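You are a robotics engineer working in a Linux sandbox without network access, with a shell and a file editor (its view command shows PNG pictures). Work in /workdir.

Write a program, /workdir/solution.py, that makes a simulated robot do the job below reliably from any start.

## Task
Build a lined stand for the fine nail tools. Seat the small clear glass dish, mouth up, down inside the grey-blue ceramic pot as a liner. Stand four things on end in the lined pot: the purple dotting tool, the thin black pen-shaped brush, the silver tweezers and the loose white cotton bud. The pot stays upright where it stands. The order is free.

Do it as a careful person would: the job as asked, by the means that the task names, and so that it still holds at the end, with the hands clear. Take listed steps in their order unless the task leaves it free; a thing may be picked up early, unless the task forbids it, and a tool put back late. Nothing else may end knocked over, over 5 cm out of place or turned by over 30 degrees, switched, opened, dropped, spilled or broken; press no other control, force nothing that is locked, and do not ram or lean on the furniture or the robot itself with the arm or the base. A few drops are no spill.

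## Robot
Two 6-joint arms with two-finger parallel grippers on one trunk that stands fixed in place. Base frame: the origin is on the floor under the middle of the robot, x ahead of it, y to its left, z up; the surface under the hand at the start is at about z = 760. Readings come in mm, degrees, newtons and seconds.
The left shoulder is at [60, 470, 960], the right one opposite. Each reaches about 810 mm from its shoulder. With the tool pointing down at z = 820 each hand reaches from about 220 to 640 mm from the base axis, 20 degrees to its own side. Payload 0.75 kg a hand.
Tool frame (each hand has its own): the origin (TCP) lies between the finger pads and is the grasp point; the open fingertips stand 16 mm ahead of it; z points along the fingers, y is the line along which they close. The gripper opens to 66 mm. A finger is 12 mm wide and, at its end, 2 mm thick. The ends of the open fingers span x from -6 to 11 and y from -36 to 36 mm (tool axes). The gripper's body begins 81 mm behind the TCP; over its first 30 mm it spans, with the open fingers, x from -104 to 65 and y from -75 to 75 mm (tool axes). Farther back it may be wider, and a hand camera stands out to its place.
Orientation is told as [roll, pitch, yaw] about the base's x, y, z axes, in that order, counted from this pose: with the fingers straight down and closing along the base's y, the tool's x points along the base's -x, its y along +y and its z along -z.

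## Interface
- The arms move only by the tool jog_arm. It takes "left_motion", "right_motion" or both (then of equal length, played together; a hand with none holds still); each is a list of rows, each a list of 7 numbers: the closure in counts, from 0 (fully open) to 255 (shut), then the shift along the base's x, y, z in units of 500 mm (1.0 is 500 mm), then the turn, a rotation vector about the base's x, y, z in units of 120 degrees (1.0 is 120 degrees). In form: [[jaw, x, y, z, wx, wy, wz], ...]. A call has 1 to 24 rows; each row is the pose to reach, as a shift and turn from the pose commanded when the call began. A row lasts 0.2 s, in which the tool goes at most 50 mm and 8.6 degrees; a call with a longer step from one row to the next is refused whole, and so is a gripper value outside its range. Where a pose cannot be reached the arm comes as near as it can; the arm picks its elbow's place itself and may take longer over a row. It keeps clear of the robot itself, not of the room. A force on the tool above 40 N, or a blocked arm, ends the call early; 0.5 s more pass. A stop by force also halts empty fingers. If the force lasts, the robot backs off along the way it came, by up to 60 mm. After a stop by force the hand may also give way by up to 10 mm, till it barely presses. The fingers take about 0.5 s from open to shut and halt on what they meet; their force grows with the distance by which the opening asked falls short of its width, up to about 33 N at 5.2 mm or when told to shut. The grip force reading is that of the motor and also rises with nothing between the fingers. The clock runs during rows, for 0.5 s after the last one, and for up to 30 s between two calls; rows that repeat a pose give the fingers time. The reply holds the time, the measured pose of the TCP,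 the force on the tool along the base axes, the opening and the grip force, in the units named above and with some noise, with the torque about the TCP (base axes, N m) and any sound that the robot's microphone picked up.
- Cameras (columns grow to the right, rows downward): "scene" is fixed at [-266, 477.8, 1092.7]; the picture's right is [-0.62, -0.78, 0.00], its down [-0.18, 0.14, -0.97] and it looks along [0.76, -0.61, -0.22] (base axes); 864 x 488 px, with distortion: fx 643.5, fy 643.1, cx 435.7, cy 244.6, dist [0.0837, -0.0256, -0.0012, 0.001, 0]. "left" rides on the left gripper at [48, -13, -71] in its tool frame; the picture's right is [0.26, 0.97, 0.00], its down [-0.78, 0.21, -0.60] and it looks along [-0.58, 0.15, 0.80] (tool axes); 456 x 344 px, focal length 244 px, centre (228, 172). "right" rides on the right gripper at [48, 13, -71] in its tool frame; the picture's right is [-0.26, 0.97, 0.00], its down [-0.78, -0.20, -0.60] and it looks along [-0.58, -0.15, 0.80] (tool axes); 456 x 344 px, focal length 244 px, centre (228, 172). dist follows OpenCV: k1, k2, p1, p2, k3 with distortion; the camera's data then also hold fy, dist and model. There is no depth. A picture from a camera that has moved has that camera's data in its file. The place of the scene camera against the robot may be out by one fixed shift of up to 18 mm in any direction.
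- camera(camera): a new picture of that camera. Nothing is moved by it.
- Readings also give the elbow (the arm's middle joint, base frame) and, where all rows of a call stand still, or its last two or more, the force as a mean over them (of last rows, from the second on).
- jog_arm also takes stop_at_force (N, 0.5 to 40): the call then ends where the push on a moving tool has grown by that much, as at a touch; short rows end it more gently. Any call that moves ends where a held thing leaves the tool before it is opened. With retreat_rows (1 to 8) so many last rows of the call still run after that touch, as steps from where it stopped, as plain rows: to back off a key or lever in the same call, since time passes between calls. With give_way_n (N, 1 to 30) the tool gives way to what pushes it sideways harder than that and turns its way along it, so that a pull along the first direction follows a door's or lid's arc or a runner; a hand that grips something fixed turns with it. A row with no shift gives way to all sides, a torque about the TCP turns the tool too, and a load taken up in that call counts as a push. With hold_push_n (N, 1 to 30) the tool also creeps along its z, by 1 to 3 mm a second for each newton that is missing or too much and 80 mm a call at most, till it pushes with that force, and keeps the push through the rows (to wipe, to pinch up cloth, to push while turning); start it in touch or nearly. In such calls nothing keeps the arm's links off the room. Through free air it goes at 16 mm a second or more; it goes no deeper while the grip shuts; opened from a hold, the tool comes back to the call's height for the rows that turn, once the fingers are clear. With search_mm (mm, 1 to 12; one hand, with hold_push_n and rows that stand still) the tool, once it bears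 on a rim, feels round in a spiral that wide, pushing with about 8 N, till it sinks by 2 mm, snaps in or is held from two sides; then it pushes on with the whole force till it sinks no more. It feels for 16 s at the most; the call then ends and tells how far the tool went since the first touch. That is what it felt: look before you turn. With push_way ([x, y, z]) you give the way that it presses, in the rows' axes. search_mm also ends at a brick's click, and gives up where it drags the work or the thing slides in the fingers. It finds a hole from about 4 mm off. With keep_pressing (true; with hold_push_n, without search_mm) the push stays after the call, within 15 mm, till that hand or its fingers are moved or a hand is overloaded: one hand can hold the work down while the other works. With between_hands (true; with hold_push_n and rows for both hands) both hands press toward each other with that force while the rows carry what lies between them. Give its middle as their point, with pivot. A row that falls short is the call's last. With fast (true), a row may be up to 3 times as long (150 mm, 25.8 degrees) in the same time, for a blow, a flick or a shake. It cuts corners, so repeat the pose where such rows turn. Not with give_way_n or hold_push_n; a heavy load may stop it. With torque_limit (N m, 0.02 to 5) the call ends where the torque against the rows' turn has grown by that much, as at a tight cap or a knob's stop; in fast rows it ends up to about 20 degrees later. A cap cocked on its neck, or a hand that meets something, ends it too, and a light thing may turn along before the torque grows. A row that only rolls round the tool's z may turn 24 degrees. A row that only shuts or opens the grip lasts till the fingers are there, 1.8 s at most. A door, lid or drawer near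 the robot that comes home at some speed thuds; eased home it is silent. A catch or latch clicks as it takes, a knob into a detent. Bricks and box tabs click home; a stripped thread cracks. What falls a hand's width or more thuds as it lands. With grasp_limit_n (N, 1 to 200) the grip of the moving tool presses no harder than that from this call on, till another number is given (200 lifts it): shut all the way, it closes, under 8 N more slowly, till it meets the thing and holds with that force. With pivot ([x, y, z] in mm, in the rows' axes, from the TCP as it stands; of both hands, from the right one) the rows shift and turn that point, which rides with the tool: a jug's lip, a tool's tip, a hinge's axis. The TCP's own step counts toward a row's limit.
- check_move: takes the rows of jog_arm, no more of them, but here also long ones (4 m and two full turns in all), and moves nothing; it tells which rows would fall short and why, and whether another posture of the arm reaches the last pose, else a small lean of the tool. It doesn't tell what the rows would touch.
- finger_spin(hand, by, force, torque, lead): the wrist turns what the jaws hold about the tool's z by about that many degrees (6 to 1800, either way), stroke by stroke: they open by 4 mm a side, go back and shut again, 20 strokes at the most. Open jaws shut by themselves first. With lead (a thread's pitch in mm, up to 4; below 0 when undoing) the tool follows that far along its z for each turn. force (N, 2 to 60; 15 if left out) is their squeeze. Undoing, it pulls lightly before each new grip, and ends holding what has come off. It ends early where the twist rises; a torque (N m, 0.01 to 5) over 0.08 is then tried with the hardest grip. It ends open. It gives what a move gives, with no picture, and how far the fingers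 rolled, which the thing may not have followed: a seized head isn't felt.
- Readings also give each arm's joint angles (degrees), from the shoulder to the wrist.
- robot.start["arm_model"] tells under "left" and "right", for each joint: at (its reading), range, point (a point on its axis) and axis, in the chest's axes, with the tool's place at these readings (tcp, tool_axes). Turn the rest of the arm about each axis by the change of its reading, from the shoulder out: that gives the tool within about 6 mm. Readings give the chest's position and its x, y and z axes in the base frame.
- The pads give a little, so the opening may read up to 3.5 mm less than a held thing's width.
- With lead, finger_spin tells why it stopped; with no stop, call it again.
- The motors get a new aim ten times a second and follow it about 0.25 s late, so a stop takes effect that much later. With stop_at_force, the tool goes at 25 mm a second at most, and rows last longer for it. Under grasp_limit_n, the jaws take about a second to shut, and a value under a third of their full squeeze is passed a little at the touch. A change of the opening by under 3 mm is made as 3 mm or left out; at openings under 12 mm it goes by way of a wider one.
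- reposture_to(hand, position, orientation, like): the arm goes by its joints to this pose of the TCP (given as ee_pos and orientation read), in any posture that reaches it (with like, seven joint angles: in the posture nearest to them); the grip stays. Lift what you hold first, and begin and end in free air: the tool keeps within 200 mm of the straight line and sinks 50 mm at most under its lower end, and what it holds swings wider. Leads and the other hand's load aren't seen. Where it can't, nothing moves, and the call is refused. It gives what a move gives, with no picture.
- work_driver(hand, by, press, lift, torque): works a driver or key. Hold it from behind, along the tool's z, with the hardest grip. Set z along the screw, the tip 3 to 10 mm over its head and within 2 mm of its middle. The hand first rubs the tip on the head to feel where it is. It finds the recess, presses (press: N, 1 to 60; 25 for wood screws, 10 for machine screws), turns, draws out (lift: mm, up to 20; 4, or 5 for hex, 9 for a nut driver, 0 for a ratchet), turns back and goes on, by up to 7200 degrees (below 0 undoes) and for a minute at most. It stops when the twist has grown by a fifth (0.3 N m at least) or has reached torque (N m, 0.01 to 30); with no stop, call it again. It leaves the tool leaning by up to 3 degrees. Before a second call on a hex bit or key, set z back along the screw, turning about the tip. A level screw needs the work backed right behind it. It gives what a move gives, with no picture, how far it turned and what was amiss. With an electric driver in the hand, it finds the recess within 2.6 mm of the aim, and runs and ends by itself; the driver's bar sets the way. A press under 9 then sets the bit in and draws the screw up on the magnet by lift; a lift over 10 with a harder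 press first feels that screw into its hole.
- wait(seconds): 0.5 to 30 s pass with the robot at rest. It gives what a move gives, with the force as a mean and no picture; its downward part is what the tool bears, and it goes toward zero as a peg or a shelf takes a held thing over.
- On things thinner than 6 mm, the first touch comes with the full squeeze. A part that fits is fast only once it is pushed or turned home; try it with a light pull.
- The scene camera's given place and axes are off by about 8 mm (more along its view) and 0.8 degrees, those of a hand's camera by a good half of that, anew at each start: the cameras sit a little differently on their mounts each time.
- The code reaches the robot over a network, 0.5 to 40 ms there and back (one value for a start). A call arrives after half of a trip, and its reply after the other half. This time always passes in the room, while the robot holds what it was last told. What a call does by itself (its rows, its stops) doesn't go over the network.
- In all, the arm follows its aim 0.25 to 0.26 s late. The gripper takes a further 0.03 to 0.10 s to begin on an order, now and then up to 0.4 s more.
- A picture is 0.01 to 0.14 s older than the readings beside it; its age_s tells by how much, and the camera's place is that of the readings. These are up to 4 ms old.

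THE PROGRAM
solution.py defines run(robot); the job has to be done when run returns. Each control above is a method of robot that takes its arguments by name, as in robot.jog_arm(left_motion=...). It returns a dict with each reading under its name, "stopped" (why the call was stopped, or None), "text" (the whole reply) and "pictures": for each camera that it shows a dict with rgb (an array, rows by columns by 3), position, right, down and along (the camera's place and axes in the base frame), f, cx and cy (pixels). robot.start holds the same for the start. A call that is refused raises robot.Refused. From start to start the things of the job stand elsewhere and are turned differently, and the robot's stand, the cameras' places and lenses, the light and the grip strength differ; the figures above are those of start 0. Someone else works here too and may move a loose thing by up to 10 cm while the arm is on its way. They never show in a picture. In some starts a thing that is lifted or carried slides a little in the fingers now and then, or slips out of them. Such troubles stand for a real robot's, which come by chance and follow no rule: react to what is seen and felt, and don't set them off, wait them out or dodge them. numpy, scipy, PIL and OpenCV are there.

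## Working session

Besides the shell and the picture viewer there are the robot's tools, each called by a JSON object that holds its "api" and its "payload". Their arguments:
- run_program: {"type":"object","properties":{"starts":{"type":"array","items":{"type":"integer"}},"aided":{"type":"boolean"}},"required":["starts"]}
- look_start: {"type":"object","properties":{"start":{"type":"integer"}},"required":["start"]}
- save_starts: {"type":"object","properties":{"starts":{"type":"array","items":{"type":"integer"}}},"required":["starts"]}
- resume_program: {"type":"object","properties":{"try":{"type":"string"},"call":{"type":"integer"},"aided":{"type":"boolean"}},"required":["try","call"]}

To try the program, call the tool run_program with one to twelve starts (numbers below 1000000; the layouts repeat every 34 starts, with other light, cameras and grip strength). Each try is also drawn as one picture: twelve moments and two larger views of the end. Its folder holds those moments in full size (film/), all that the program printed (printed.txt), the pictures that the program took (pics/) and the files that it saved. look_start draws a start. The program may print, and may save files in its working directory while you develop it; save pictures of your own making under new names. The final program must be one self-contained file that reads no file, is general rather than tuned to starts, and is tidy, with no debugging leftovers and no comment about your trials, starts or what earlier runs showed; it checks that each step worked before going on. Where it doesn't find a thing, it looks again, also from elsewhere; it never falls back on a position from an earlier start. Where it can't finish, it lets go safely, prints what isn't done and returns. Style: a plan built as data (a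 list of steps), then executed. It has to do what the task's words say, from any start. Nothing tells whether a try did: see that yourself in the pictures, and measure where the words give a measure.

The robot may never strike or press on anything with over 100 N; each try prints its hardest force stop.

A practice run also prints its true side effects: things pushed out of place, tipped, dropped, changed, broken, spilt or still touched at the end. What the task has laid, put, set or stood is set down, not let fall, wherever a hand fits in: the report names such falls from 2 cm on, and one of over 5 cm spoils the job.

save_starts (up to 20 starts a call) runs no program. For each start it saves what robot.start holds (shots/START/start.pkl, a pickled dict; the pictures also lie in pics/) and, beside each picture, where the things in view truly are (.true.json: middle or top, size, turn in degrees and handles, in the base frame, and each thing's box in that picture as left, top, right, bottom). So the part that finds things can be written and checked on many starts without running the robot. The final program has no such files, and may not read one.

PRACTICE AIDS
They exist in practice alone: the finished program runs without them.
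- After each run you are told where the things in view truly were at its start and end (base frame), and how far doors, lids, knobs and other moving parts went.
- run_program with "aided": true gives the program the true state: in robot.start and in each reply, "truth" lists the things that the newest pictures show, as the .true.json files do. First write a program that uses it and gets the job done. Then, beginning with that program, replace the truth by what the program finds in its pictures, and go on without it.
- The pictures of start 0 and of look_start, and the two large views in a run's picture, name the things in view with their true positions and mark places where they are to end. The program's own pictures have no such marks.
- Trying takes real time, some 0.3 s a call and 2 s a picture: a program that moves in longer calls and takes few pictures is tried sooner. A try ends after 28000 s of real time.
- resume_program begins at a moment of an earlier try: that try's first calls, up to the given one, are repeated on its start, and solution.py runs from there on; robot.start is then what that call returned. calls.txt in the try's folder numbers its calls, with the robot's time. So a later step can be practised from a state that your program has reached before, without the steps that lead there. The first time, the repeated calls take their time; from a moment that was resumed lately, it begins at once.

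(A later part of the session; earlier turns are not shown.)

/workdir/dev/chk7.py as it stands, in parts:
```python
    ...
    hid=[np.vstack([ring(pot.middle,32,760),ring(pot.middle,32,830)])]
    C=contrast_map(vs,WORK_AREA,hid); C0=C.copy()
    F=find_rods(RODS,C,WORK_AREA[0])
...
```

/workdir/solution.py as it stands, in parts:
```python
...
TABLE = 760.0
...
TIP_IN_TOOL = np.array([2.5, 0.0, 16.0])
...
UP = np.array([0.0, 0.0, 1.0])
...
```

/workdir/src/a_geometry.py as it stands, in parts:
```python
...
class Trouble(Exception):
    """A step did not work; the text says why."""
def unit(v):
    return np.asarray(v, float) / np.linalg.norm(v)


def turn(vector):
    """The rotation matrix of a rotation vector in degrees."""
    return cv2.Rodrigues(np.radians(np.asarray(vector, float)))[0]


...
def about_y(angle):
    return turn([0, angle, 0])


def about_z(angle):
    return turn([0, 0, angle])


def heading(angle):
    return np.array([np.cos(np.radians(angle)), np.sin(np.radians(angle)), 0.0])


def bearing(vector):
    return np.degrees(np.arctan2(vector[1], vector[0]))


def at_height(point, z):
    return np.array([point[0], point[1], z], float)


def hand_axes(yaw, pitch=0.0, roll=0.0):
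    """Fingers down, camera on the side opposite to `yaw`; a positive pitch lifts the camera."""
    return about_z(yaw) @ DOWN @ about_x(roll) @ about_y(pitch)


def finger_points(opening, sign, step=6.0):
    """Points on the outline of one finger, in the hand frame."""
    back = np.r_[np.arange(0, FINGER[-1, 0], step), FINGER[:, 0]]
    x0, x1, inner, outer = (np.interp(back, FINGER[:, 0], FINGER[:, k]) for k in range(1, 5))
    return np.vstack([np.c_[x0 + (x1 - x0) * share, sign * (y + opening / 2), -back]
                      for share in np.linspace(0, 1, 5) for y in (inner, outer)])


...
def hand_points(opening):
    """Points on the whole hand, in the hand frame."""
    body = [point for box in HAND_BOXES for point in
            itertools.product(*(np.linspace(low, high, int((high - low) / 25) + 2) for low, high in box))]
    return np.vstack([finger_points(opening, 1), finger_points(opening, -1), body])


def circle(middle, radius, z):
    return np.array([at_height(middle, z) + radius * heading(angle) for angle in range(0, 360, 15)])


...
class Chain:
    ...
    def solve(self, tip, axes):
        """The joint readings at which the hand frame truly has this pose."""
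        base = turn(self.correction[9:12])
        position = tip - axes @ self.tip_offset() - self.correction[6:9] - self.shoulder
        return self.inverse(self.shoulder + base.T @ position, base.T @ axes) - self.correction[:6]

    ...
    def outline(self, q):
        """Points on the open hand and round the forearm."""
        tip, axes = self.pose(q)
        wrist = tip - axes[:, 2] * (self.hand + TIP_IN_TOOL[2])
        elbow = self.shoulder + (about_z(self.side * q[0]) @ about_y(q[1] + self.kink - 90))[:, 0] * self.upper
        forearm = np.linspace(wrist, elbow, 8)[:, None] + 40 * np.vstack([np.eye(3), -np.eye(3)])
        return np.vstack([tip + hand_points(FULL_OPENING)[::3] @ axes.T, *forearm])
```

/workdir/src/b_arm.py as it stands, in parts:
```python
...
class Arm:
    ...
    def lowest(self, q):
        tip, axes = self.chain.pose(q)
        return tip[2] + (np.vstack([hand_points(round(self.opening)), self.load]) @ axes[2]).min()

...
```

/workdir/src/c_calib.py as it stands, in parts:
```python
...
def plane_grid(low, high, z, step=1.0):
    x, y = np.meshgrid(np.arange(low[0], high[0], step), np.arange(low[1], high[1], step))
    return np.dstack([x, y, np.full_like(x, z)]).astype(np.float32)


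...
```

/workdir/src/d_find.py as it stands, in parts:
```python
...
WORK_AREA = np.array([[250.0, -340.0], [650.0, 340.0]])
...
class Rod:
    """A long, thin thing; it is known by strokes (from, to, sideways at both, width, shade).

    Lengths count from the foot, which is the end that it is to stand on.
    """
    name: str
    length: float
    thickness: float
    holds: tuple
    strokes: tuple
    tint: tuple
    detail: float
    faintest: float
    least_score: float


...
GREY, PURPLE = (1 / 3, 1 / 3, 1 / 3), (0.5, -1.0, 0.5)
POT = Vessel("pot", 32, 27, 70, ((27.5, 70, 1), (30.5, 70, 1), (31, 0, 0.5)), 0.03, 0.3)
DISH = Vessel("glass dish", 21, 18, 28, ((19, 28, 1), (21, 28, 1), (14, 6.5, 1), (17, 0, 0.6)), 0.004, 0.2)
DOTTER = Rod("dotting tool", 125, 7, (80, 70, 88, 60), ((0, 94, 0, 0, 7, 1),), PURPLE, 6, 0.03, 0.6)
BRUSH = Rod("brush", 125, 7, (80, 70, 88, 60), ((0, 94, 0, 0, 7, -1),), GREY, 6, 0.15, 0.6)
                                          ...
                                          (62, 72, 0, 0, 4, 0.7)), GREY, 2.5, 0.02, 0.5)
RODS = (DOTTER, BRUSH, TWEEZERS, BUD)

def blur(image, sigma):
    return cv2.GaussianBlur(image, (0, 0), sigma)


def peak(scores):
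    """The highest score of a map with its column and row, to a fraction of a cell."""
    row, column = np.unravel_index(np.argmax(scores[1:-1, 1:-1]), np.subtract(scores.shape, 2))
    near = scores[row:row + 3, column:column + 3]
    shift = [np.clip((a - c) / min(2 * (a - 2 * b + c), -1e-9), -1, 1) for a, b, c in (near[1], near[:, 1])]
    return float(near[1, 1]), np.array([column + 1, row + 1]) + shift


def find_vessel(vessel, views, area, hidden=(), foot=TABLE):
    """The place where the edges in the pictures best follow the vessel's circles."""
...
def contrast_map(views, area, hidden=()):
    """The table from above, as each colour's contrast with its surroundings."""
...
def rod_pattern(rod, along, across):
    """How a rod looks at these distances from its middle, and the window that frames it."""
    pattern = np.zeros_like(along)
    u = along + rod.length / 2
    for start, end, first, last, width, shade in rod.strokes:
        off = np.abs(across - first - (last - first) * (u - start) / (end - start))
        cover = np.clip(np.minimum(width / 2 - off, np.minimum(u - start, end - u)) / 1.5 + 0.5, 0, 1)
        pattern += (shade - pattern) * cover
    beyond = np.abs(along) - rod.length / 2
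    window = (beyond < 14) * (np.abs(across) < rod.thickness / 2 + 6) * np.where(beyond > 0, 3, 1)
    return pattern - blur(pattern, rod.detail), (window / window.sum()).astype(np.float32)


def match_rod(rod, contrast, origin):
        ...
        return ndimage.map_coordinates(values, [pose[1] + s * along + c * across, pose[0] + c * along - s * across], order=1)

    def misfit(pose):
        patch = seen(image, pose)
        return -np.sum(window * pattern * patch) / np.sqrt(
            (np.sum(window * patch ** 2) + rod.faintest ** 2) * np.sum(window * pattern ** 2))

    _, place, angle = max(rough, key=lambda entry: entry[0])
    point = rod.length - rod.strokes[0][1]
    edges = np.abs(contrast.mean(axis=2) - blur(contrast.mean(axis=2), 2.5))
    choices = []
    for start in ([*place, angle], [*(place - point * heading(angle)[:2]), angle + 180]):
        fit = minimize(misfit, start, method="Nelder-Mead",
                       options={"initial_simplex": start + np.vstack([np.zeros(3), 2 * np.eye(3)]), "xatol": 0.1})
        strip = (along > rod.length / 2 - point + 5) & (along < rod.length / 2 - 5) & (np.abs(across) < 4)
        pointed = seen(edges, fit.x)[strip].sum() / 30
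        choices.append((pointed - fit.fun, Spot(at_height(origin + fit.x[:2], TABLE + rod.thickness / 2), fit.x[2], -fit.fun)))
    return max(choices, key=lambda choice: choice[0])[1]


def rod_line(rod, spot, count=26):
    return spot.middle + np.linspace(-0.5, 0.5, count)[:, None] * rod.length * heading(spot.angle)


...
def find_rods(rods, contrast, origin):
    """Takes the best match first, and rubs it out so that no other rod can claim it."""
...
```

View /workdir/dev/m0.png

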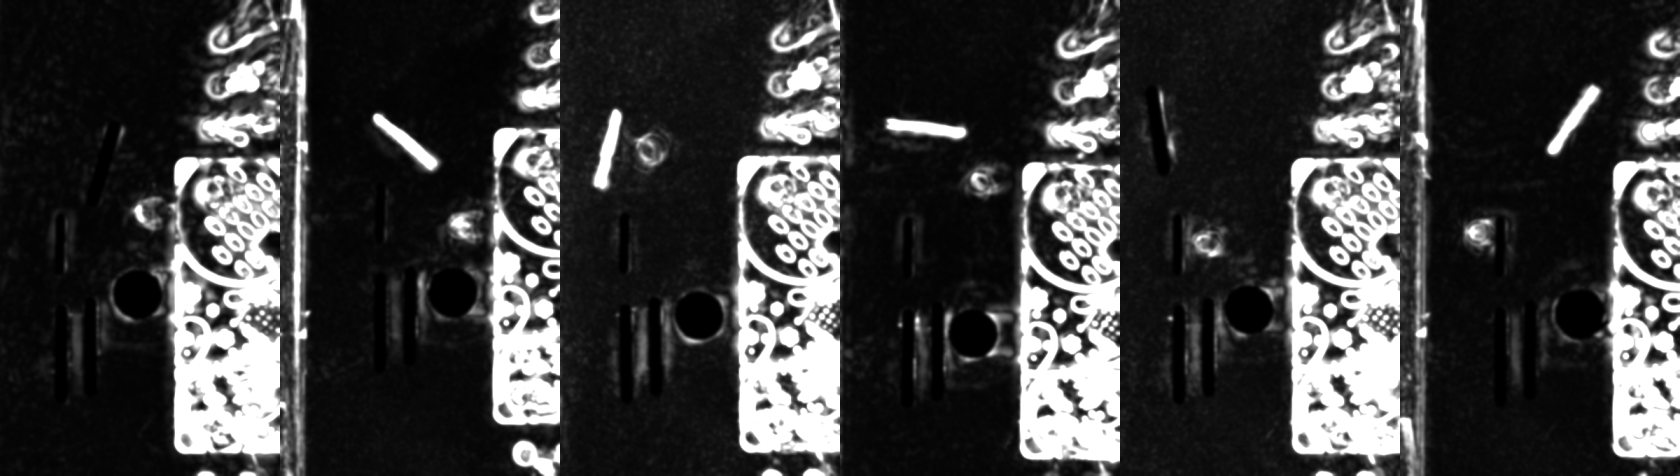

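```bash
cd /workdir && python3 - <<'EOF'
p='/workdir/src/d_find.py'; s=open(p).read()
a=s.index("DOTTER = Rod("); b=s.index("RODS = (")
s=s[:a]+'''DOTTER = Rod("dotting tool", 125, 7, 31, (80, 70, 88, 60, 50), ((0, 94, 0, 7, 1),), PURPLE, 6, 0.03, 0.6)
BRUSH = Rod("brush", 125, 7, 31, (80, 70, 88, 60, 50),
            ((0, 94, 0, 7, -1.1), (0, 105, 0, 14, -0.22), (94, 125, 0, 3, -0.3)), GREY, 6, 0.1, 0.65)
TWEEZERS = Rod("tweezers", 110, 9, 0, (72, 64, 80, 56, 48),
               ((0, 110, 4.3, 2.5, -0.22), (0, 110, -4.3, 2.5, -0.22), (40, 85, 0, 4, -0.3), (0, 105, 0, 11, -0.15)),
               GREY, 7, 0.02, 0.6)
BUD = Rod("cotton bud", 74, 4, 0, (56, 50), ((0, 74, 0, 9, -0.16), (1, 73, 0, 2.2, 0.22), (2, 13, 0, 4, 0.17),
                                             (61, 72, 0, 4, 0.17)), GREY, 2.5, 0.01, 0.55)
'''+s[b:]
s=s.replace("    thickness: float\n","    thickness: float\n    point: float\n")
s=s.replace("    point = rod.length - rod.strokes[0][1]\n","").replace("place - point *","place - rod.point *").replace("rod.length / 2 - point + 5","rod.length / 2 - rod.point + 5")
s=s.replace("for start, end, first, last, width, shade in rod.strokes:","for start, end, splay, width, shade in rod.strokes:")
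s=s.replace("across - first - (last - first) * (u - start) / (end - start)","across - splay * (u - start) / (end - start)")
s=s.replace("        cover = np.clip(np.minimum(width / 2 - off, np.minimum(u - start, end - u)) / 1.5 + 0.5, 0, 1)\n        pattern += (shade - pattern) * cover\n","        pattern += shade * np.clip(np.minimum(width / 2 - off, np.minimum(u - start, end - u)) / 2 + 0.5, 0, 1)\n")
s=s.replace("< rod.thickness / 2 + 6)","< rod.thickness / 2 + 8)")
s=s.replace("fit.x[2], -fit.fun)))","fit.x[2], float(-fit.fun))))")
open(p,'w').write(s)
EOF
python3 dev/chk7.py runs/005_start{0,3,6,8} runs/006_start{1,2} | head -36
```

```text
runs/005_start0 pot [-3.  -2.8  0. ] 0.57 2.0
   dotting tool [-0.8  1.6 -0.5] 89.9 -90.0 0.94
   brush [ 0.3  0.  -0.5] 89.6 -90.0 0.858
   tweezers [ 2.8  0.9 -0.5] 286.5 -73.0 0.859
   cotton bud [-1.3  0.5  0. ] 90.9 0.0 0.776
   runner-up [0.11, 0.49, 0.66, 0.39]
runs/005_start3 pot [3.2 4.1 0. ] 0.51 2.0
   dotting tool [-0.7  0.4 -0.5] 90.2 -90.0 0.945
   brush [ 0.1 -1.  -0.5] 89.9 -90.0 0.843
   cotton bud [-0.2  0.1  0. ] 91.4 0.0 0.838
   tweezers [-0.   0.4 -0.5] 41.0 41.0 0.703
   runner-up [0.12, 0.48, 0.62, 0.54]
runs/005_start6 pot [ 3.1 -3.8  0. ] 0.52 1.9
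   dotting tool [-0.2  1.2 -0.5] 89.5 -90.0 0.946
   brush [ 0.6  1.6 -0.5] 89.2 -90.0 0.885
   cotton bud [-1.9  1.2  0. ] 90.7 0.0 0.803
   tweezers [-4.1  0.7 -0.5] 103.1 103.0 0.794
   runner-up [0.17, 0.28, 0.6, 0.38]
runs/005_start8 pot [6.4 4.  0. ] 0.55 2.1
   dotting tool [-0.5  0.4 -0.5] 90.4 -90.0 0.942
   brush [ 0.2 -0.8 -0.5] 90.2 -90.0 0.846
   cotton bud [ 0.2 -0.4  0. ] 271.1 0.0 0.8
   tweezers [145.6 227.6  -0.5] 88.6 -175.0 0.615
   runner-up [0.17, 0.27, 0.68, 0.41]
runs/006_start1 pot [-6.5 -1.9  0. ] 0.55 1.9
   dotting tool [-0.4  1.  -0.5] 89.7 -90.0 0.941
   brush [ 0.7  0.1 -0.5] 89.6 -90.0 0.861
   cotton bud [-1.2  0.6  0. ] 90.5 0.0 0.817
   tweezers [ 1.9  0.6 -0.5] 261.2 -98.0 0.795
   runner-up [0.15, 0.49, 0.62, 0.42]
runs/006_start2 pot [2.9 2.1 0. ] 0.55 1.7
   dotting tool [-0.6  0.7 -0.5] 90.2 -90.0 0.944
   brush [ 0.   0.1 -0.5] 90.2 -90.0 0.87
   cotton bud [-0.3 -0.1  0. ] 91.0 0.0 0.836
   tweezers [ 67.1 243.7  -0.5] 88.4 -56.0 0.622
   runner-up [0.15, 0.42, 0.63, 0.49]
```

```bash
cd /workdir && cat src/d_find.py | sed -n 45,200p
```

```text
GREY, PURPLE = (1 / 3, 1 / 3, 1 / 3), (0.5, -1.0, 0.5)
POT = Vessel("pot", 32, 27, 70, ((27.5, 70, 1), (30.5, 70, 1), (31, 0, 0.5)), 0.03, 0.3)
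DISH = Vessel("glass dish", 21, 18, 28, ((19, 28, 1), (21, 28, 1), (14, 6.5, 1), (17, 0, 0.6)), 0.004, 0.2)
DOTTER = Rod("dotting tool", 125, 7, 31, (80, 70, 88, 60, 50), ((0, 94, 0, 7, 1),), PURPLE, 6, 0.03, 0.6)
BRUSH = Rod("brush", 125, 7, 31, (80, 70, 88, 60, 50),
            ((0, 94, 0, 7, -1.1), (0, 105, 0, 14, -0.22), (94, 125, 0, 3, -0.3)), GREY, 6, 0.1, 0.65)
TWEEZERS = Rod("tweezers", 110, 9, 0, (72, 64, 80, 56, 48),
               ((0, 110, 4.3, 2.5, -0.22), (0, 110, -4.3, 2.5, -0.22), (40, 85, 0, 4, -0.3), (0, 105, 0, 11, -0.15)),
               GREY, 7, 0.02, 0.6)
BUD = Rod("cotton bud", 74, 4, 0, (56, 50), ((0, 74, 0, 9, -0.16), (1, 73, 0, 2.2, 0.22), (2, 13, 0, 4, 0.17),
                                             (61, 72, 0, 4, 0.17)), GREY, 2.5, 0.01, 0.55)
RODS = (DOTTER, BRUSH, TWEEZERS, BUD)


def blur(image, sigma):
    return cv2.GaussianBlur(image, (0, 0), sigma)


def peak(scores):
    """The highest score of a map with its column and row, to a fraction of a cell."""
    row, column = np.unravel_index(np.argmax(scores[1:-1, 1:-1]), np.subtract(scores.shape, 2))
    near = scores[row:row + 3, column:column + 3]
    shift = [np.clip((a - c) / min(2 * (a - 2 * b + c), -1e-9), -1, 1) for a, b, c in (near[1], near[:, 1])]
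    return float(near[1, 1]), np.array([column + 1, row + 1]) + shift


def find_vessel(vessel, views, area, hidden=(), foot=TABLE):
    """The place where the edges in the pictures best follow the vessel's circles."""
    x, y = np.meshgrid(*[np.arange(-35, 36.0)] * 2)
    radial = (x - 1j * y) ** 2 / np.maximum(x * x + y * y, 1)
    agreement, evidence = 0.0, 0.05
    for height in {circle[1] for circle in vessel.circles}:
        grid = plane_grid(area[0] - 35, area[1] + 35, foot + height)
        edges, weights = 0.0, 0.0
        for view in views:
            top = view.sample(view.shade, grid, cv2.INTER_CUBIC)
            slope = (cv2.Scharr(top, -1, 1, 0) + 1j * cv2.Scharr(top, -1, 0, 1)) / 32
            weight = view.weight(grid, hidden)
            edges = edges + weight * slope ** 2 / (np.abs(slope) ** 2 + vessel.faintest_edge ** 2)
            weights = weights + weight
        ring = sum(share * np.exp(-(np.hypot(x, y) - radius) ** 2) / (11 * radius)
                   for radius, level, share in vessel.circles if level == height)
        agreement = (agreement + cv2.filter2D(edges.real.copy(), -1, (ring * radial).real)
                     - cv2.filter2D(edges.imag.copy(), -1, (ring * radial).imag))
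        evidence = evidence + cv2.filter2D(weights, -1, ring) + 0.15 * ring.sum()
    score, place = peak(blur(agreement / evidence, 1.0)[35:-35, 35:-35])
    return Spot(at_height(area[0] + place, foot + vessel.height / 2), 0.0, score)


def contrast_map(views, area, hidden=()):
    """The table from above, as each colour's contrast with its surroundings."""
    grid = plane_grid(*area, TABLE + 3)
    total, weights = 0.0, 0.02
    for view in views:
        top = view.sample(view.rgb, grid, cv2.INTER_CUBIC)
        weight = view.weight(grid, hidden)[..., None]
        total = total + weight * np.log((top + np.float32(8)) / (cv2.medianBlur(top, 31) + np.float32(8)))
        weights = weights + weight
    return total / weights


def rod_pattern(rod, along, across):
    """How a rod looks at these distances from its middle, and the window that frames it."""
    pattern = np.zeros_like(along)
    u = along + rod.length / 2
    for start, end, splay, width, shade in rod.strokes:
        off = np.abs(across - splay * (u - start) / (end - start))
        pattern += shade * np.clip(np.minimum(width / 2 - off, np.minimum(u - start, end - u)) / 2 + 0.5, 0, 1)
    beyond = np.abs(along) - rod.length / 2
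    window = (beyond < 14) * (np.abs(across) < rod.thickness / 2 + 8) * np.where(beyond > 0, 3, 1)
    return pattern - blur(pattern, rod.detail), (window / window.sum()).astype(np.float32)


def match_rod(rod, contrast, origin):
    """The place and bearing at which the rod's pattern correlates best with the map."""
    image = contrast @ np.float32(rod.tint)
    image -= blur(image, rod.detail)
    x, y = np.meshgrid(*[np.arange(-80, 81, dtype=np.float32)] * 2)
    rough = []
    for angle in range(0, 180, 4):
        c, s, _ = np.float32(heading(angle))
        pattern, window = rod_pattern(rod, c * x + s * y, c * y - s * x)
        energy = np.maximum(cv2.filter2D(image ** 2, -1, window), 0) + rod.faintest ** 2
        scores = cv2.filter2D(image, -1, pattern * window) / np.sqrt(energy * np.sum(window * pattern ** 2))
        rough.append((*peak(scores), angle))
    along, across = x[60:-60], y[60:-60]
    pattern, window = rod_pattern(rod, along, across)

    def seen(values, pose):
        c, s, _ = heading(pose[2])
        return ndimage.map_coordinates(values, [pose[1] + s * along + c * across, pose[0] + c * along - s * across], order=1)

    def misfit(pose):
        patch = seen(image, pose)
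        return -np.sum(window * pattern * patch) / np.sqrt(
            (np.sum(window * patch ** 2) + rod.faintest ** 2) * np.sum(window * pattern ** 2))

    _, place, angle = max(rough, key=lambda entry: entry[0])
    edges = np.abs(contrast.mean(axis=2) - blur(contrast.mean(axis=2), 2.5))
    choices = []
    for start in ([*place, angle], [*(place - rod.point * heading(angle)[:2]), angle + 180]):
        fit = minimize(misfit, start, method="Nelder-Mead",
                       options={"initial_simplex": start + np.vstack([np.zeros(3), 2 * np.eye(3)]), "xatol": 0.1})
        strip = (along > rod.length / 2 - rod.point + 5) & (along < rod.length / 2 - 5) & (np.abs(across) < 4)
        pointed = seen(edges, fit.x)[strip].sum() / 30
        choices.append((pointed - fit.fun, Spot(at_height(origin + fit.x[:2], TABLE + rod.thickness / 2), fit.x[2], float(-fit.fun))))
    return max(choices, key=lambda choice: choice[0])[1]


def rod_line(rod, spot, count=26):
    return spot.middle + np.linspace(-0.5, 0.5, count)[:, None] * rod.length * heading(spot.angle)


def blank(image, rod, spot, origin):
    ends = np.round(rod_line(rod, spot, 2)[:, :2] - origin).astype(int).tolist()
    cv2.line(image, *ends, 0, int(rod.thickness + 10))


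def find_rods(rods, contrast, origin):
    """Takes the best match first, and rubs it out so that no other rod can claim it."""
    matches = {rod: match_rod(rod, contrast, origin) for rod in rods}
    found = {}
    while matches:
        rod = max(matches, key=lambda key: matches[key].score)
        spot = matches.pop(rod)
        if spot.score >= rod.least_score:
            found[rod] = spot
            blank(contrast, rod, spot, origin)
            for other in matches:
                if cdist(rod_line(rod, spot), [matches[other].middle]).min() < 15:
                    matches[other] = match_rod(other, contrast, origin)
    return found
```

```bash
cd /workdir && sed -n 55,190p src/b_arm.py; tail -22 src/a_geometry.py
```

```text
# ------------------------------------------------------------------------------------------
# Moving an arm
# ------------------------------------------------------------------------------------------
class Arm:
    """Moves one arm in terms of its true hand frame, allowing for sag and friction."""
    PLAY = np.array([0.1, 1.55, 0.7, 0.1, 0.0, 0.0])  # lost motion of a joint that turns back
    STILL = np.array([0.06, 0.07, 0.09, 0.25, 0.2, 0.5])

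    def __init__(self, robot, name):
        self.robot, self.name, self.reply = robot, name, robot.start
        self.chain = Chain(robot.start["arm_model"][name], robot.start["chest position"])
        self.jaw = 0.0
        self.load = np.zeros((0, 3))     # points of what is held, in the hand frame
        self.forget_command()

    def forget_command(self):
        self.command = self.q
        self.way = np.zeros(6)

    def read_pose(self):
        angles = self.reply[self.name + "_orientation"]
        return (np.array(self.reply[self.name + "_ee_pos"]),
                Rotation.from_euler("xyz", angles, degrees=True).as_matrix() @ DOWN)

    @property
    def q(self):
        return self.chain.inverse(*self.read_pose())

    @property
    def pose(self):
        return self.chain.pose(self.q)

    @property
    def opening(self):
        return self.reply[self.name + "_grip_width"]

    def look(self):
        picture = self.robot.camera(camera=self.name)["pictures"][self.name]
        if self.chain.mount is None:
            position, axes = self.read_pose()
            view_axes = np.c_[picture["right"], picture["down"], picture["along"]]
            self.chain.mount = (axes.T @ (picture["position"] - position),
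                                Rotation.from_matrix(axes.T @ view_axes).as_matrix())
        return View(self.chain, picture, self.opening)

    def send(self, commands):
        """Plays joint commands as rows of jog_arm."""
        poses = [self.chain.forward(self.command)]
        steps = []
        for start, end in zip([self.command] + commands, commands):
            goal = self.chain.forward(end)
            count = int(max(np.linalg.norm(goal[0] - poses[-1][0]) / 46,
                            np.linalg.norm(turn_vector(goal[1] @ poses[-1][1].T)) / 8.0)) + 1
            for k in range(1, count + 1):
                steps.append(start + (end - start) * k / count)
                poses.append(self.chain.forward(steps[-1]))
        for first in range(0, len(steps), 20):
            position, axes = poses[first]
            rows = [[float(v) for v in (self.jaw, *((p - position) / 500), *(turn_vector(a @ axes.T) / 120))]
                    for p, a in poses[first + 1:first + 21]]
            self.reply = self.robot.jog_arm(**{self.name + "_motion": rows})
            self.command = steps[first + len(rows) - 1]
            if self.reply["stopped"]:
                self.forget_command()
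                raise Trouble(f"the {self.name} arm was stopped: {self.reply['stopped']}")

    def follow(self, path):
        """Goes through these joint readings, leading each joint by its present lag."""
        previous = self.q
        lead = self.command - previous
        commands = []
        for q in path:
            moving = np.abs(q - previous) > self.STILL
            way = np.where(moving, np.sign(q - previous), self.way)
            lead = lead + (way - self.way) * self.PLAY / 2
            previous = np.where(moving, q, previous)
            self.way = way
            commands.append(previous + lead)
        self.send(commands + commands[-1:])

    def straight(self, start, tip, axes, step):
        """Joint readings along a straight line from a pose."""
        swing = turn_vector(axes @ start[1].T)
        count = int(max(np.linalg.norm(tip - start[0]) / step, np.linalg.norm(swing) / 5)) + 1
        return [self.chain.solve(start[0] + (tip - start[0]) * k / count, turn(swing * k / count) @ start[1])
                for k in range(1, count + 1)]

    def slide(self, tip, axes, step=15.0, within=np.inf):
        """Moves in a straight line, and then trims until the tip is `within` so many mm."""
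        self.follow(self.straight(self.pose, tip, axes, step))
        for _ in range(6):
            if np.linalg.norm(self.pose[0] - tip) < within:
                break
            self.follow([self.chain.solve(tip, axes)])

    def lower(self, tip, axes):
        """Comes straight down to a pose at which the hand or its load may just touch."""
        self.slide(tip + 9 * UP, axes, step=10.0, within=1.5)
        self.slide(tip, axes, step=3.0)
        for _ in range(4):
            if self.pose[0][2] < tip[2] + 0.6:
                break
            self.follow([self.chain.solve(tip - 0.5 * UP, axes)])

    def lowest(self, q):
        tip, axes = self.chain.pose(q)
        return tip[2] + (np.vstack([hand_points(round(self.opening)), self.load]) @ axes[2]).min()

    def raised(self, q, height):
        """The posture lifted at the shoulder, if need be, until all is above this height."""
        q = q.copy()
        while self.lowest(q) < height:
            q[1] -= 0.3
        return q

    def way_up(self, q, height):
        """Postures straight up from this one, to that height or as far as the arm reaches."""
        tip, axes = self.chain.pose(q)
        rise = max(height - self.lowest(q), 0.0)
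        path = self.straight((tip, axes), tip + rise * UP, axes, 25.0)
        return [q] + list(itertools.takewhile(lambda p: self.chain.ease(p) > -6, path))

    def travel(self, tip, axes, height):
        """Goes up, over everything lower than `height`, and down to a pose in free air."""
        goal = self.chain.solve(np.asarray(tip, float), axes)
        if self.chain.ease(goal) < -4:
            raise Trouble(f"the {self.name} hand cannot reach {np.round(tip)}")
        up, down = self.way_up(self.q, height), self.way_up(goal, height)[::-1]
        change = down[0] - up[-1]
        count = int(max(np.abs(change[:3]).max() / 4, np.linalg.norm(change[3:]) / 7)) + 1
        over = [self.raised(up[-1] + change * k / count, height) for k in range(count + 1)]
        self.follow(up[1:] + over + down)

    @property
        """The true hand frame at these joint readings."""
        position, axes = self.true_tool(q, self.correction)
        return position + axes @ self.tip_offset(), axes

    def solve(self, tip, axes):
        """The joint readings at which the hand frame truly has this pose."""
        base = turn(self.correction[9:12])
        position = tip - axes @ self.tip_offset() - self.correction[6:9] - self.shoulder
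        return self.inverse(self.shoulder + base.T @ position, base.T @ axes) - self.correction[:6]

    def ease(self, q):
        """How many degrees a posture keeps from limits, a stretched arm and a straight wrist."""
        return min((q - self.limits[:, 0]).min() - 4, (self.limits[:, 1] - q).min() - 4,
                   q[2] - self.kink - 14, q[4] - 16)

    def outline(self, q):
        """Points on the open hand and round the forearm."""
        tip, axes = self.pose(q)
        wrist = tip - axes[:, 2] * (self.hand + TIP_IN_TOOL[2])
        elbow = self.shoulder + (about_z(self.side * q[0]) @ about_y(q[1] + self.kink - 90))[:, 0] * self.upper
        forearm = np.linspace(wrist, elbow, 8)[:, None] + 40 * np.vstack([np.eye(3), -np.eye(3)])
        return np.vstack([tip + hand_points(FULL_OPENING)[::3] @ axes.T, *forearm])
```

```bash
cd /workdir && python3 - <<'EOF'
p='/workdir/src/d_find.py'; s=open(p).read()
s=s.replace('''        scores = cv2.filter2D(image, -1, pattern * window) / np.sqrt(energy * np.sum(window * pattern ** 2))
        rough.append((*peak(scores), angle))
''','''        for flip, way in ((0, 1), (180, -1)):
            agreement = cv2.filter2D(image, -1, (pattern * window)[::way, ::way])
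            rough.append((*peak(agreement / np.sqrt(energy * np.sum(window * pattern ** 2))), angle + flip))
''')
s=s.replace('''def rod_pattern(''','''def busy(contrast):
    return (blur(np.abs(contrast).mean(axis=2), 2) > 0.07).astype(np.uint8)


def patterned(contrast):
    """The large areas of the map that are covered with print or with other things."""
    disc = cv2.getStructuringElement(cv2.MORPH_ELLIPSE, (21, 21))
    solid = cv2.morphologyEx(cv2.morphologyEx(busy(contrast), cv2.MORPH_CLOSE, disc), cv2.MORPH_OPEN, disc)
    _, labels, stats, _ = cv2.connectedComponentsWithStats(solid)
    return solid * (stats[:, cv2.CC_STAT_AREA] > 9000)[labels]


def rod_pattern(''')
open(p,'w').write(s)
EOF
sed -i 's/C=contrast_map(vs,WORK_AREA,hid); C0=C.copy()/C=contrast_map(vs,WORK_AREA,hid); C[patterned(C)>0]=0; C0=C.copy()/' dev/chk7.py
cat > src/e_plan.py <<'EOF'
# ------------------------------------------------------------------------------------------
# What is known of the table, and which poses suit it
# ------------------------------------------------------------------------------------------
RIM = TABLE + POT.height
POT_FLOOR = TABLE + 6.0
LINER_FLOOR = POT_FLOOR + 6.5
CLUTTER_HEIGHT = TABLE + 72.0      # of the tallest things beside the work strip
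WALL_SLOPE = 8.0                   # of the dish
PINCH_DEPTH = 9.0
LEAN = 10.0                        # of a rod when it is let go, away from the robot
HOVER = RIM + 18.0


def vessel_points(vessel, middle):
    return np.vstack([circle(middle, vessel.radius, middle[2] + way * vessel.height / 2) for way in (-1, 1)])


def thing_points(thing, spot):
    return vessel_points(thing, spot.middle) if isinstance(thing, Vessel) else rod_line(thing, spot)


def around(spot, reach):
    return spot.middle[:2].round() + [[-reach], [reach]]


class Table:
    """Where the things lie, which of them are in the pot, and what else is in the way."""

    def __init__(self):
        self.spots = {}
        self.potted = []
        self.patterned = None
        self.to_clutter = None

    @property
    def pot(self):
        return self.spots[POT].middle

    @property
    def height(self):
        """The level above which an arm may travel freely."""
        return 20 + max([CLUTTER_HEIGHT] + [LINER_FLOOR + rod.length for rod in self.potted if rod in RODS])

    def hidden(self):
        return [vessel_points(POT, self.pot)] if POT in self.spots else []

    @staticmethod
    def lookup(values, points):
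        cells = (points[..., :2] - WORK_AREA[0])[..., ::-1]
        return ndimage.map_coordinates(values, np.moveaxis(cells, -1, 0), order=0, mode="nearest")

    def read(self, views, area):
        """Notes every thing that these pictures show in the area, and returns those things."""
        found = {}
        for vessel in (POT, DISH):
            if vessel not in self.potted:
                spot = find_vessel(vessel, views, area, self.hidden() if vessel is DISH else ())
                if spot.score >= vessel.least_score:
                    found[vessel] = self.spots[vessel] = spot
        contrast = contrast_map(views, area, self.hidden())
        if self.patterned is None:
            self.patterned = patterned(contrast)
        contrast[self.lookup(self.patterned, plane_grid(*area, TABLE)) > 0] = 0
        found.update(find_rods([rod for rod in RODS if rod not in self.potted], contrast, area[0]))
        self.spots.update(found)
        if self.to_clutter is None:
            free = 1 - (busy(contrast) | self.patterned)
            for vessel in {POT, DISH} & set(found):
                cv2.circle(free, np.round(found[vessel].middle[:2] - area[0]).astype(int).tolist(),
                           int(vessel.radius + 15), 1, -1)
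            self.to_clutter = cv2.distanceTransform(free, cv2.DIST_L2, 5)
        return found

    def crowding(self, points, skip=None):
        """A cost that grows as these points come near to anything but `skip`."""
        def gap(sideways, top):
            return np.hypot(np.maximum(sideways, 0), np.maximum(points[:, 2] - top, 0)).min()

        cost = 0.4 * max(10 - gap(self.lookup(self.to_clutter, points), CLUTTER_HEIGHT), 0)
        for thing, spot in self.spots.items():
            if thing is skip or thing in self.potted:
                continue
            if isinstance(thing, Vessel):
                sideways = np.linalg.norm(points[:, :2] - spot.middle[:2], axis=1) - thing.radius
                cost += 0.4 * max(9 - gap(sideways, TABLE + thing.height), 0) ** 2
            else:
                sideways = cdist(points[:, :2], rod_line(thing, spot, 40)[:, :2]).min(axis=1)
                cost += 0.6 * max(5 - gap(sideways - thing.thickness / 2, TABLE + thing.thickness), 0) ** 2
        return cost + self.crowding_of_pot(points)

    def crowding_of_pot(self, points):
        """The same for the rods that stand in the pot, and for the robot's own stand."""
        tops = [self.pot + (LINER_FLOOR - self.pot[2]) * UP + rod.length * about_y(26) @ UP
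                for rod in self.potted if rod in RODS]
        stems = [np.linspace(at_height(self.pot + [23, 0, 0], RIM), top, 8) for top in tops]
        cost = 0.5 * max(25 - cdist(points, np.vstack(stems)).min(), 0) if stems else 0.0
        return cost + 50 * np.any((points[:, 0] < 205) & (points[:, 2] < 845))


@dataclass
class Grasp:
    """A hand's pose on a thing that lies at the origin with its head along x."""
    thing: object
    arm: Arm
    tip: np.ndarray
    axes: np.ndarray
    opening: float
    cost: float

    def pose(self, spot):
        swing = about_z(spot.angle)
        return at_height(spot.middle, TABLE) + swing @ self.tip, swing @ self.axes

    def in_hand(self, points):
        return (points - self.tip) @ self.axes


def strain(arm, poses):
    """A cost for poses near the arm's limits; infinite where one is out of reach."""
    ease = min(arm.chain.ease(arm.chain.solve(*pose)) for pose in poses)
    return np.inf if ease < 0 else 0.04 * max(14 - ease, 0) ** 2


def dish_grasps(arm):
    """Pinches of the wall, with the pads along its slope."""
    for side, pitch, yaw in itertools.product((1, -1), (0, 10, -10, 20, -20), range(0, 360, 15)):
        wall = (DISH.radius + DISH.bore) / 2 - PINCH_DEPTH * np.tan(np.radians(WALL_SLOPE))
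        tip = at_height(wall * heading(yaw + 90 * side), DISH.height - PINCH_DEPTH)
        yield Grasp(DISH, arm, tip, hand_axes(yaw, pitch, side * WALL_SLOPE), 16.0, 0.5 * abs(pitch))


def rod_grasps(rod, arm):
    """Grips across the rod at table level, with the camera toward the end that goes down."""
    pitches = (12, 6, 18, 0) if rod is BUD else (20, 12, 4, 28)
    for (rank, hold), (order, pitch), roll, slack, yaw in itertools.product(
            enumerate(rod.holds), enumerate(pitches), (0, 10, -10, 20, -20), (14, 8), (0, 180)):
        axes, opening = hand_axes(yaw, pitch, roll), rod.thickness + slack
        lift = -(hand_points(opening) @ axes[2]).min() + (-0.4 if rod is BUD else 0.4)
        cost = 1.5 * rank + order + abs(roll) * (0.8 if rod is BUD else 0.25) + 2 * (slack < 10)
        if yaw and rod is not BUD:
            cost += 100 if rod.point else 12
        yield Grasp(rod, arm, at_height((hold - rod.length / 2) * heading(yaw), lift), axes, opening, cost)


def dish_release(grasp, tilt):
    """Where the tilted dish can be taken deepest, from the middle of the pot's rim."""
    axes = turn(tilt * np.cross(unit(at_height(grasp.tip, 0)), -UP)) @ grasp.axes
    shape = np.vstack([circle([0, 0], DISH.radius, DISH.height), circle([0, 0], DISH.radius - 4, 0)])
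    dish = grasp.in_hand(shape) @ axes.T
    fingers = np.vstack([finger_points(9, sign, 2.0) for sign in (1, -1)]) @ axes.T
    best = None
    for out in np.arange(8, 20, 0.5):
        tip = out * unit(at_height(grasp.tip, 0))
        if np.linalg.norm((dish + tip)[:, :2], axis=1).max() < POT.bore - 2.5:
            depth = fingers[np.linalg.norm((fingers + tip)[:, :2], axis=1) > POT.bore - 1.5, 2].min()
            depth = min(depth, RIM + dish[:, 2].min() - POT_FLOOR - 3)
            if best is None or depth > -best[2]:
                best = at_height(tip, -depth)
    return best, axes


def plan_lining(grasp, table):
    """The cost of the best pose at which to let the dish go, and that pose."""
    options = [(np.inf, None)]
    for tilt in (30, 34, 38):
        tip, axes = dish_release(grasp, tilt)
        for yaw in range(0, 360, 15):
            pose = at_height(table.pot, RIM) + about_z(yaw) @ tip, about_z(yaw) @ axes
            above = at_height(pose[0], RIM + 52), pose[1]
            options.append((strain(grasp.arm, [pose, above]) + (tilt - 30), pose))
    return min(options, key=lambda option: option[0])


@dataclass
class Held:
    """A rod in the hand frame: its foot, and the way from there to its head."""
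    foot: np.ndarray
    way: np.ndarray

    @classmethod
    def by(cls, grasp):
        half = grasp.thing.length / 2 * np.sign(grasp.axes[0, 0])
        foot, head = grasp.in_hand(np.array([[half, 0, 0], [-half, 0, 0]]) + grasp.thing.thickness / 2 * UP)
        return cls(foot, unit(head - foot))

    def pose(self, foot, yaw):
        """The hand's pose that stands the rod on this point, with the fingers pointing along yaw."""
        slope = np.degrees(np.arctan2(-self.way[2], -self.way[0]))
        axes = about_y(LEAN) @ hand_axes(yaw, slope - 90)
        return foot - axes @ self.foot, axes


def standing_poses(held, pot, yaw):
    """Poses on a rod's way into the pot: waiting beside it, over it, and down in it."""
    tip, axes = held.pose(at_height(pot, LINER_FLOOR + 6), yaw)
    fingers = tip + hand_points(20) @ axes.T
    across = np.abs(np.linalg.norm(fingers[:, :2] - pot[:2], axis=1) - POT.bore - 2) < 8
    tip = tip + max(RIM + 4 - fingers[across, 2].min(initial=np.inf), 0) * UP
    over = held.pose(at_height(pot, RIM + 20), yaw)[0]
    return (over - 50 * heading(yaw) + 6 * UP, axes), (over, axes), (tip, axes)


def plan_standing(arm, held, table):
    """The cost of the best bearing from which to stand a rod in the pot, and that bearing."""
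    options = [(np.inf, None)]
    for yaw in range(-105, 106, 15):
        poses = standing_poses(held, table.pot, yaw)
        tip, axes = poses[-1]
        cost = strain(arm, poses + ((tip - 45 * axes[:, 2], axes),))
        if cost < np.inf:
            cost += table.crowding(tip + hand_points(20) @ axes.T, POT)
            options.append((cost + abs(yaw - 60 * arm.chain.side) / 30, yaw))
    return min(options, key=lambda option: option[0])


def plan_grasp(thing, spot, arms, table):
    """The best grasp, and whether its arm can also take the thing to the pot."""
    options = []
    for arm in arms:
        for grasp in dish_grasps(arm) if thing is DISH else rod_grasps(thing, arm):
            tip, axes = grasp.pose(spot)
            grasp.cost += strain(arm, [(tip, axes), (at_height(tip, HOVER), axes)])
            if grasp.cost < np.inf:
                grasp.cost += table.crowding(tip + hand_points(grasp.opening) @ axes.T, thing)
                options.append(grasp)
    best = np.inf, None, False
    onward = {}
    for grasp in sorted(options, key=lambda option: option.cost):
        if grasp.cost >= best[0]:
            break
        kind = grasp.arm, *np.round(grasp.axes[2], 2)
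        if kind not in onward:
            onward[kind] = (plan_lining(grasp, table) if thing is DISH
                            else plan_standing(grasp.arm, Held.by(grasp), table))[0]
        direct = onward[kind] < 30 and grasp.cost < 100
        cost = grasp.cost + onward[kind] if direct else grasp.cost % 100 + 30
        if cost < best[0]:
            best = cost, grasp, direct
    if best[1] is None:
        raise Trouble(f"no hand can reach the {thing.name}")
    return best


def watching_pose(arm, target, yaw, slope, distance):
    """The hand's pose at which its camera looks along yaw, `slope` degrees down, at the target."""
    axes = hand_axes(yaw, slope - 66)
    camera = target - distance * about_z(yaw) @ about_y(slope)[:, 0]
    return camera - axes @ (arm.chain.mount[0] - TIP_IN_TOOL), axes


def plan_watching(arm, target, yaw, slope, other, table):
    """A post for one hand, about as asked, that keeps clear of the other arm's outline."""
    options = [(np.inf, None)]
    for swing, tip_down, distance in itertools.product(range(-60, 61, 15), (0, 10), (220, 260, 300)):
        pose = watching_pose(arm, target, yaw + swing, slope + tip_down, distance)
        cost = strain(arm, [pose]) + (swing / 25) ** 2 + tip_down / 10 + distance / 30
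        if cost < np.inf:
            q = arm.chain.solve(*pose)
            way = np.linspace(arm.chain.solve(*arm.rest_pose), q, 5)[2:]
            gap = min(cdist(arm.chain.outline(step), other).min() for step in way)
            if gap > 40 and arm.lowest(q) > table.height - 10:
                options.append((cost + max(80 - gap, 0) / 5, pose))
    return min(options, key=lambda option: option[0])[1]


EOF
python3 dev/chk7.py runs/005_start{0,3,6,8} runs/006_start{1,2} | head -36 | grep -v -e dotting -e brush -e pot
```

```text
   tweezers [ 2.8  0.8 -0.5] 286.4 -73.0 0.858
   cotton bud [-1.3  0.5  0. ] 90.9 0.0 0.776
   runner-up [0.15, 0.21, 0.38, 0.37]
   cotton bud [-0.2  0.1  0. ] 91.4 0.0 0.838
   tweezers [-0.   0.4 -0.5] 41.0 41.0 0.703
   runner-up [0.12, 0.33, 0.57, 0.54]
   cotton bud [-1.9  1.2  0. ] 270.7 0.0 0.803
   tweezers [-4.1  0.7 -0.5] 103.1 103.0 0.794
   runner-up [0.14, 0.33, 0.5, 0.43]
   cotton bud [ 0.2 -0.4  0. ] 271.1 0.0 0.8
   tweezers [ 3.2 -4.3 -0.5] 185.7 -175.0 0.68
   runner-up [0.12, 0.32, 0.57, 0.34]
   cotton bud [-1.2  0.6  0. ] 270.5 0.0 0.817
   tweezers [ 1.9  0.6 -0.5] 261.2 -98.0 0.795
   runner-up [0.16, 0.33, 0.51, 0.21]
   cotton bud [-0.3 -0.1  0. ] 91.0 0.0 0.836
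   tweezers [ 3.9  3.  -0.5] 306.4 -56.0 0.634
   runner-up [0.03, 0.31, 0.43, 0.54]
```

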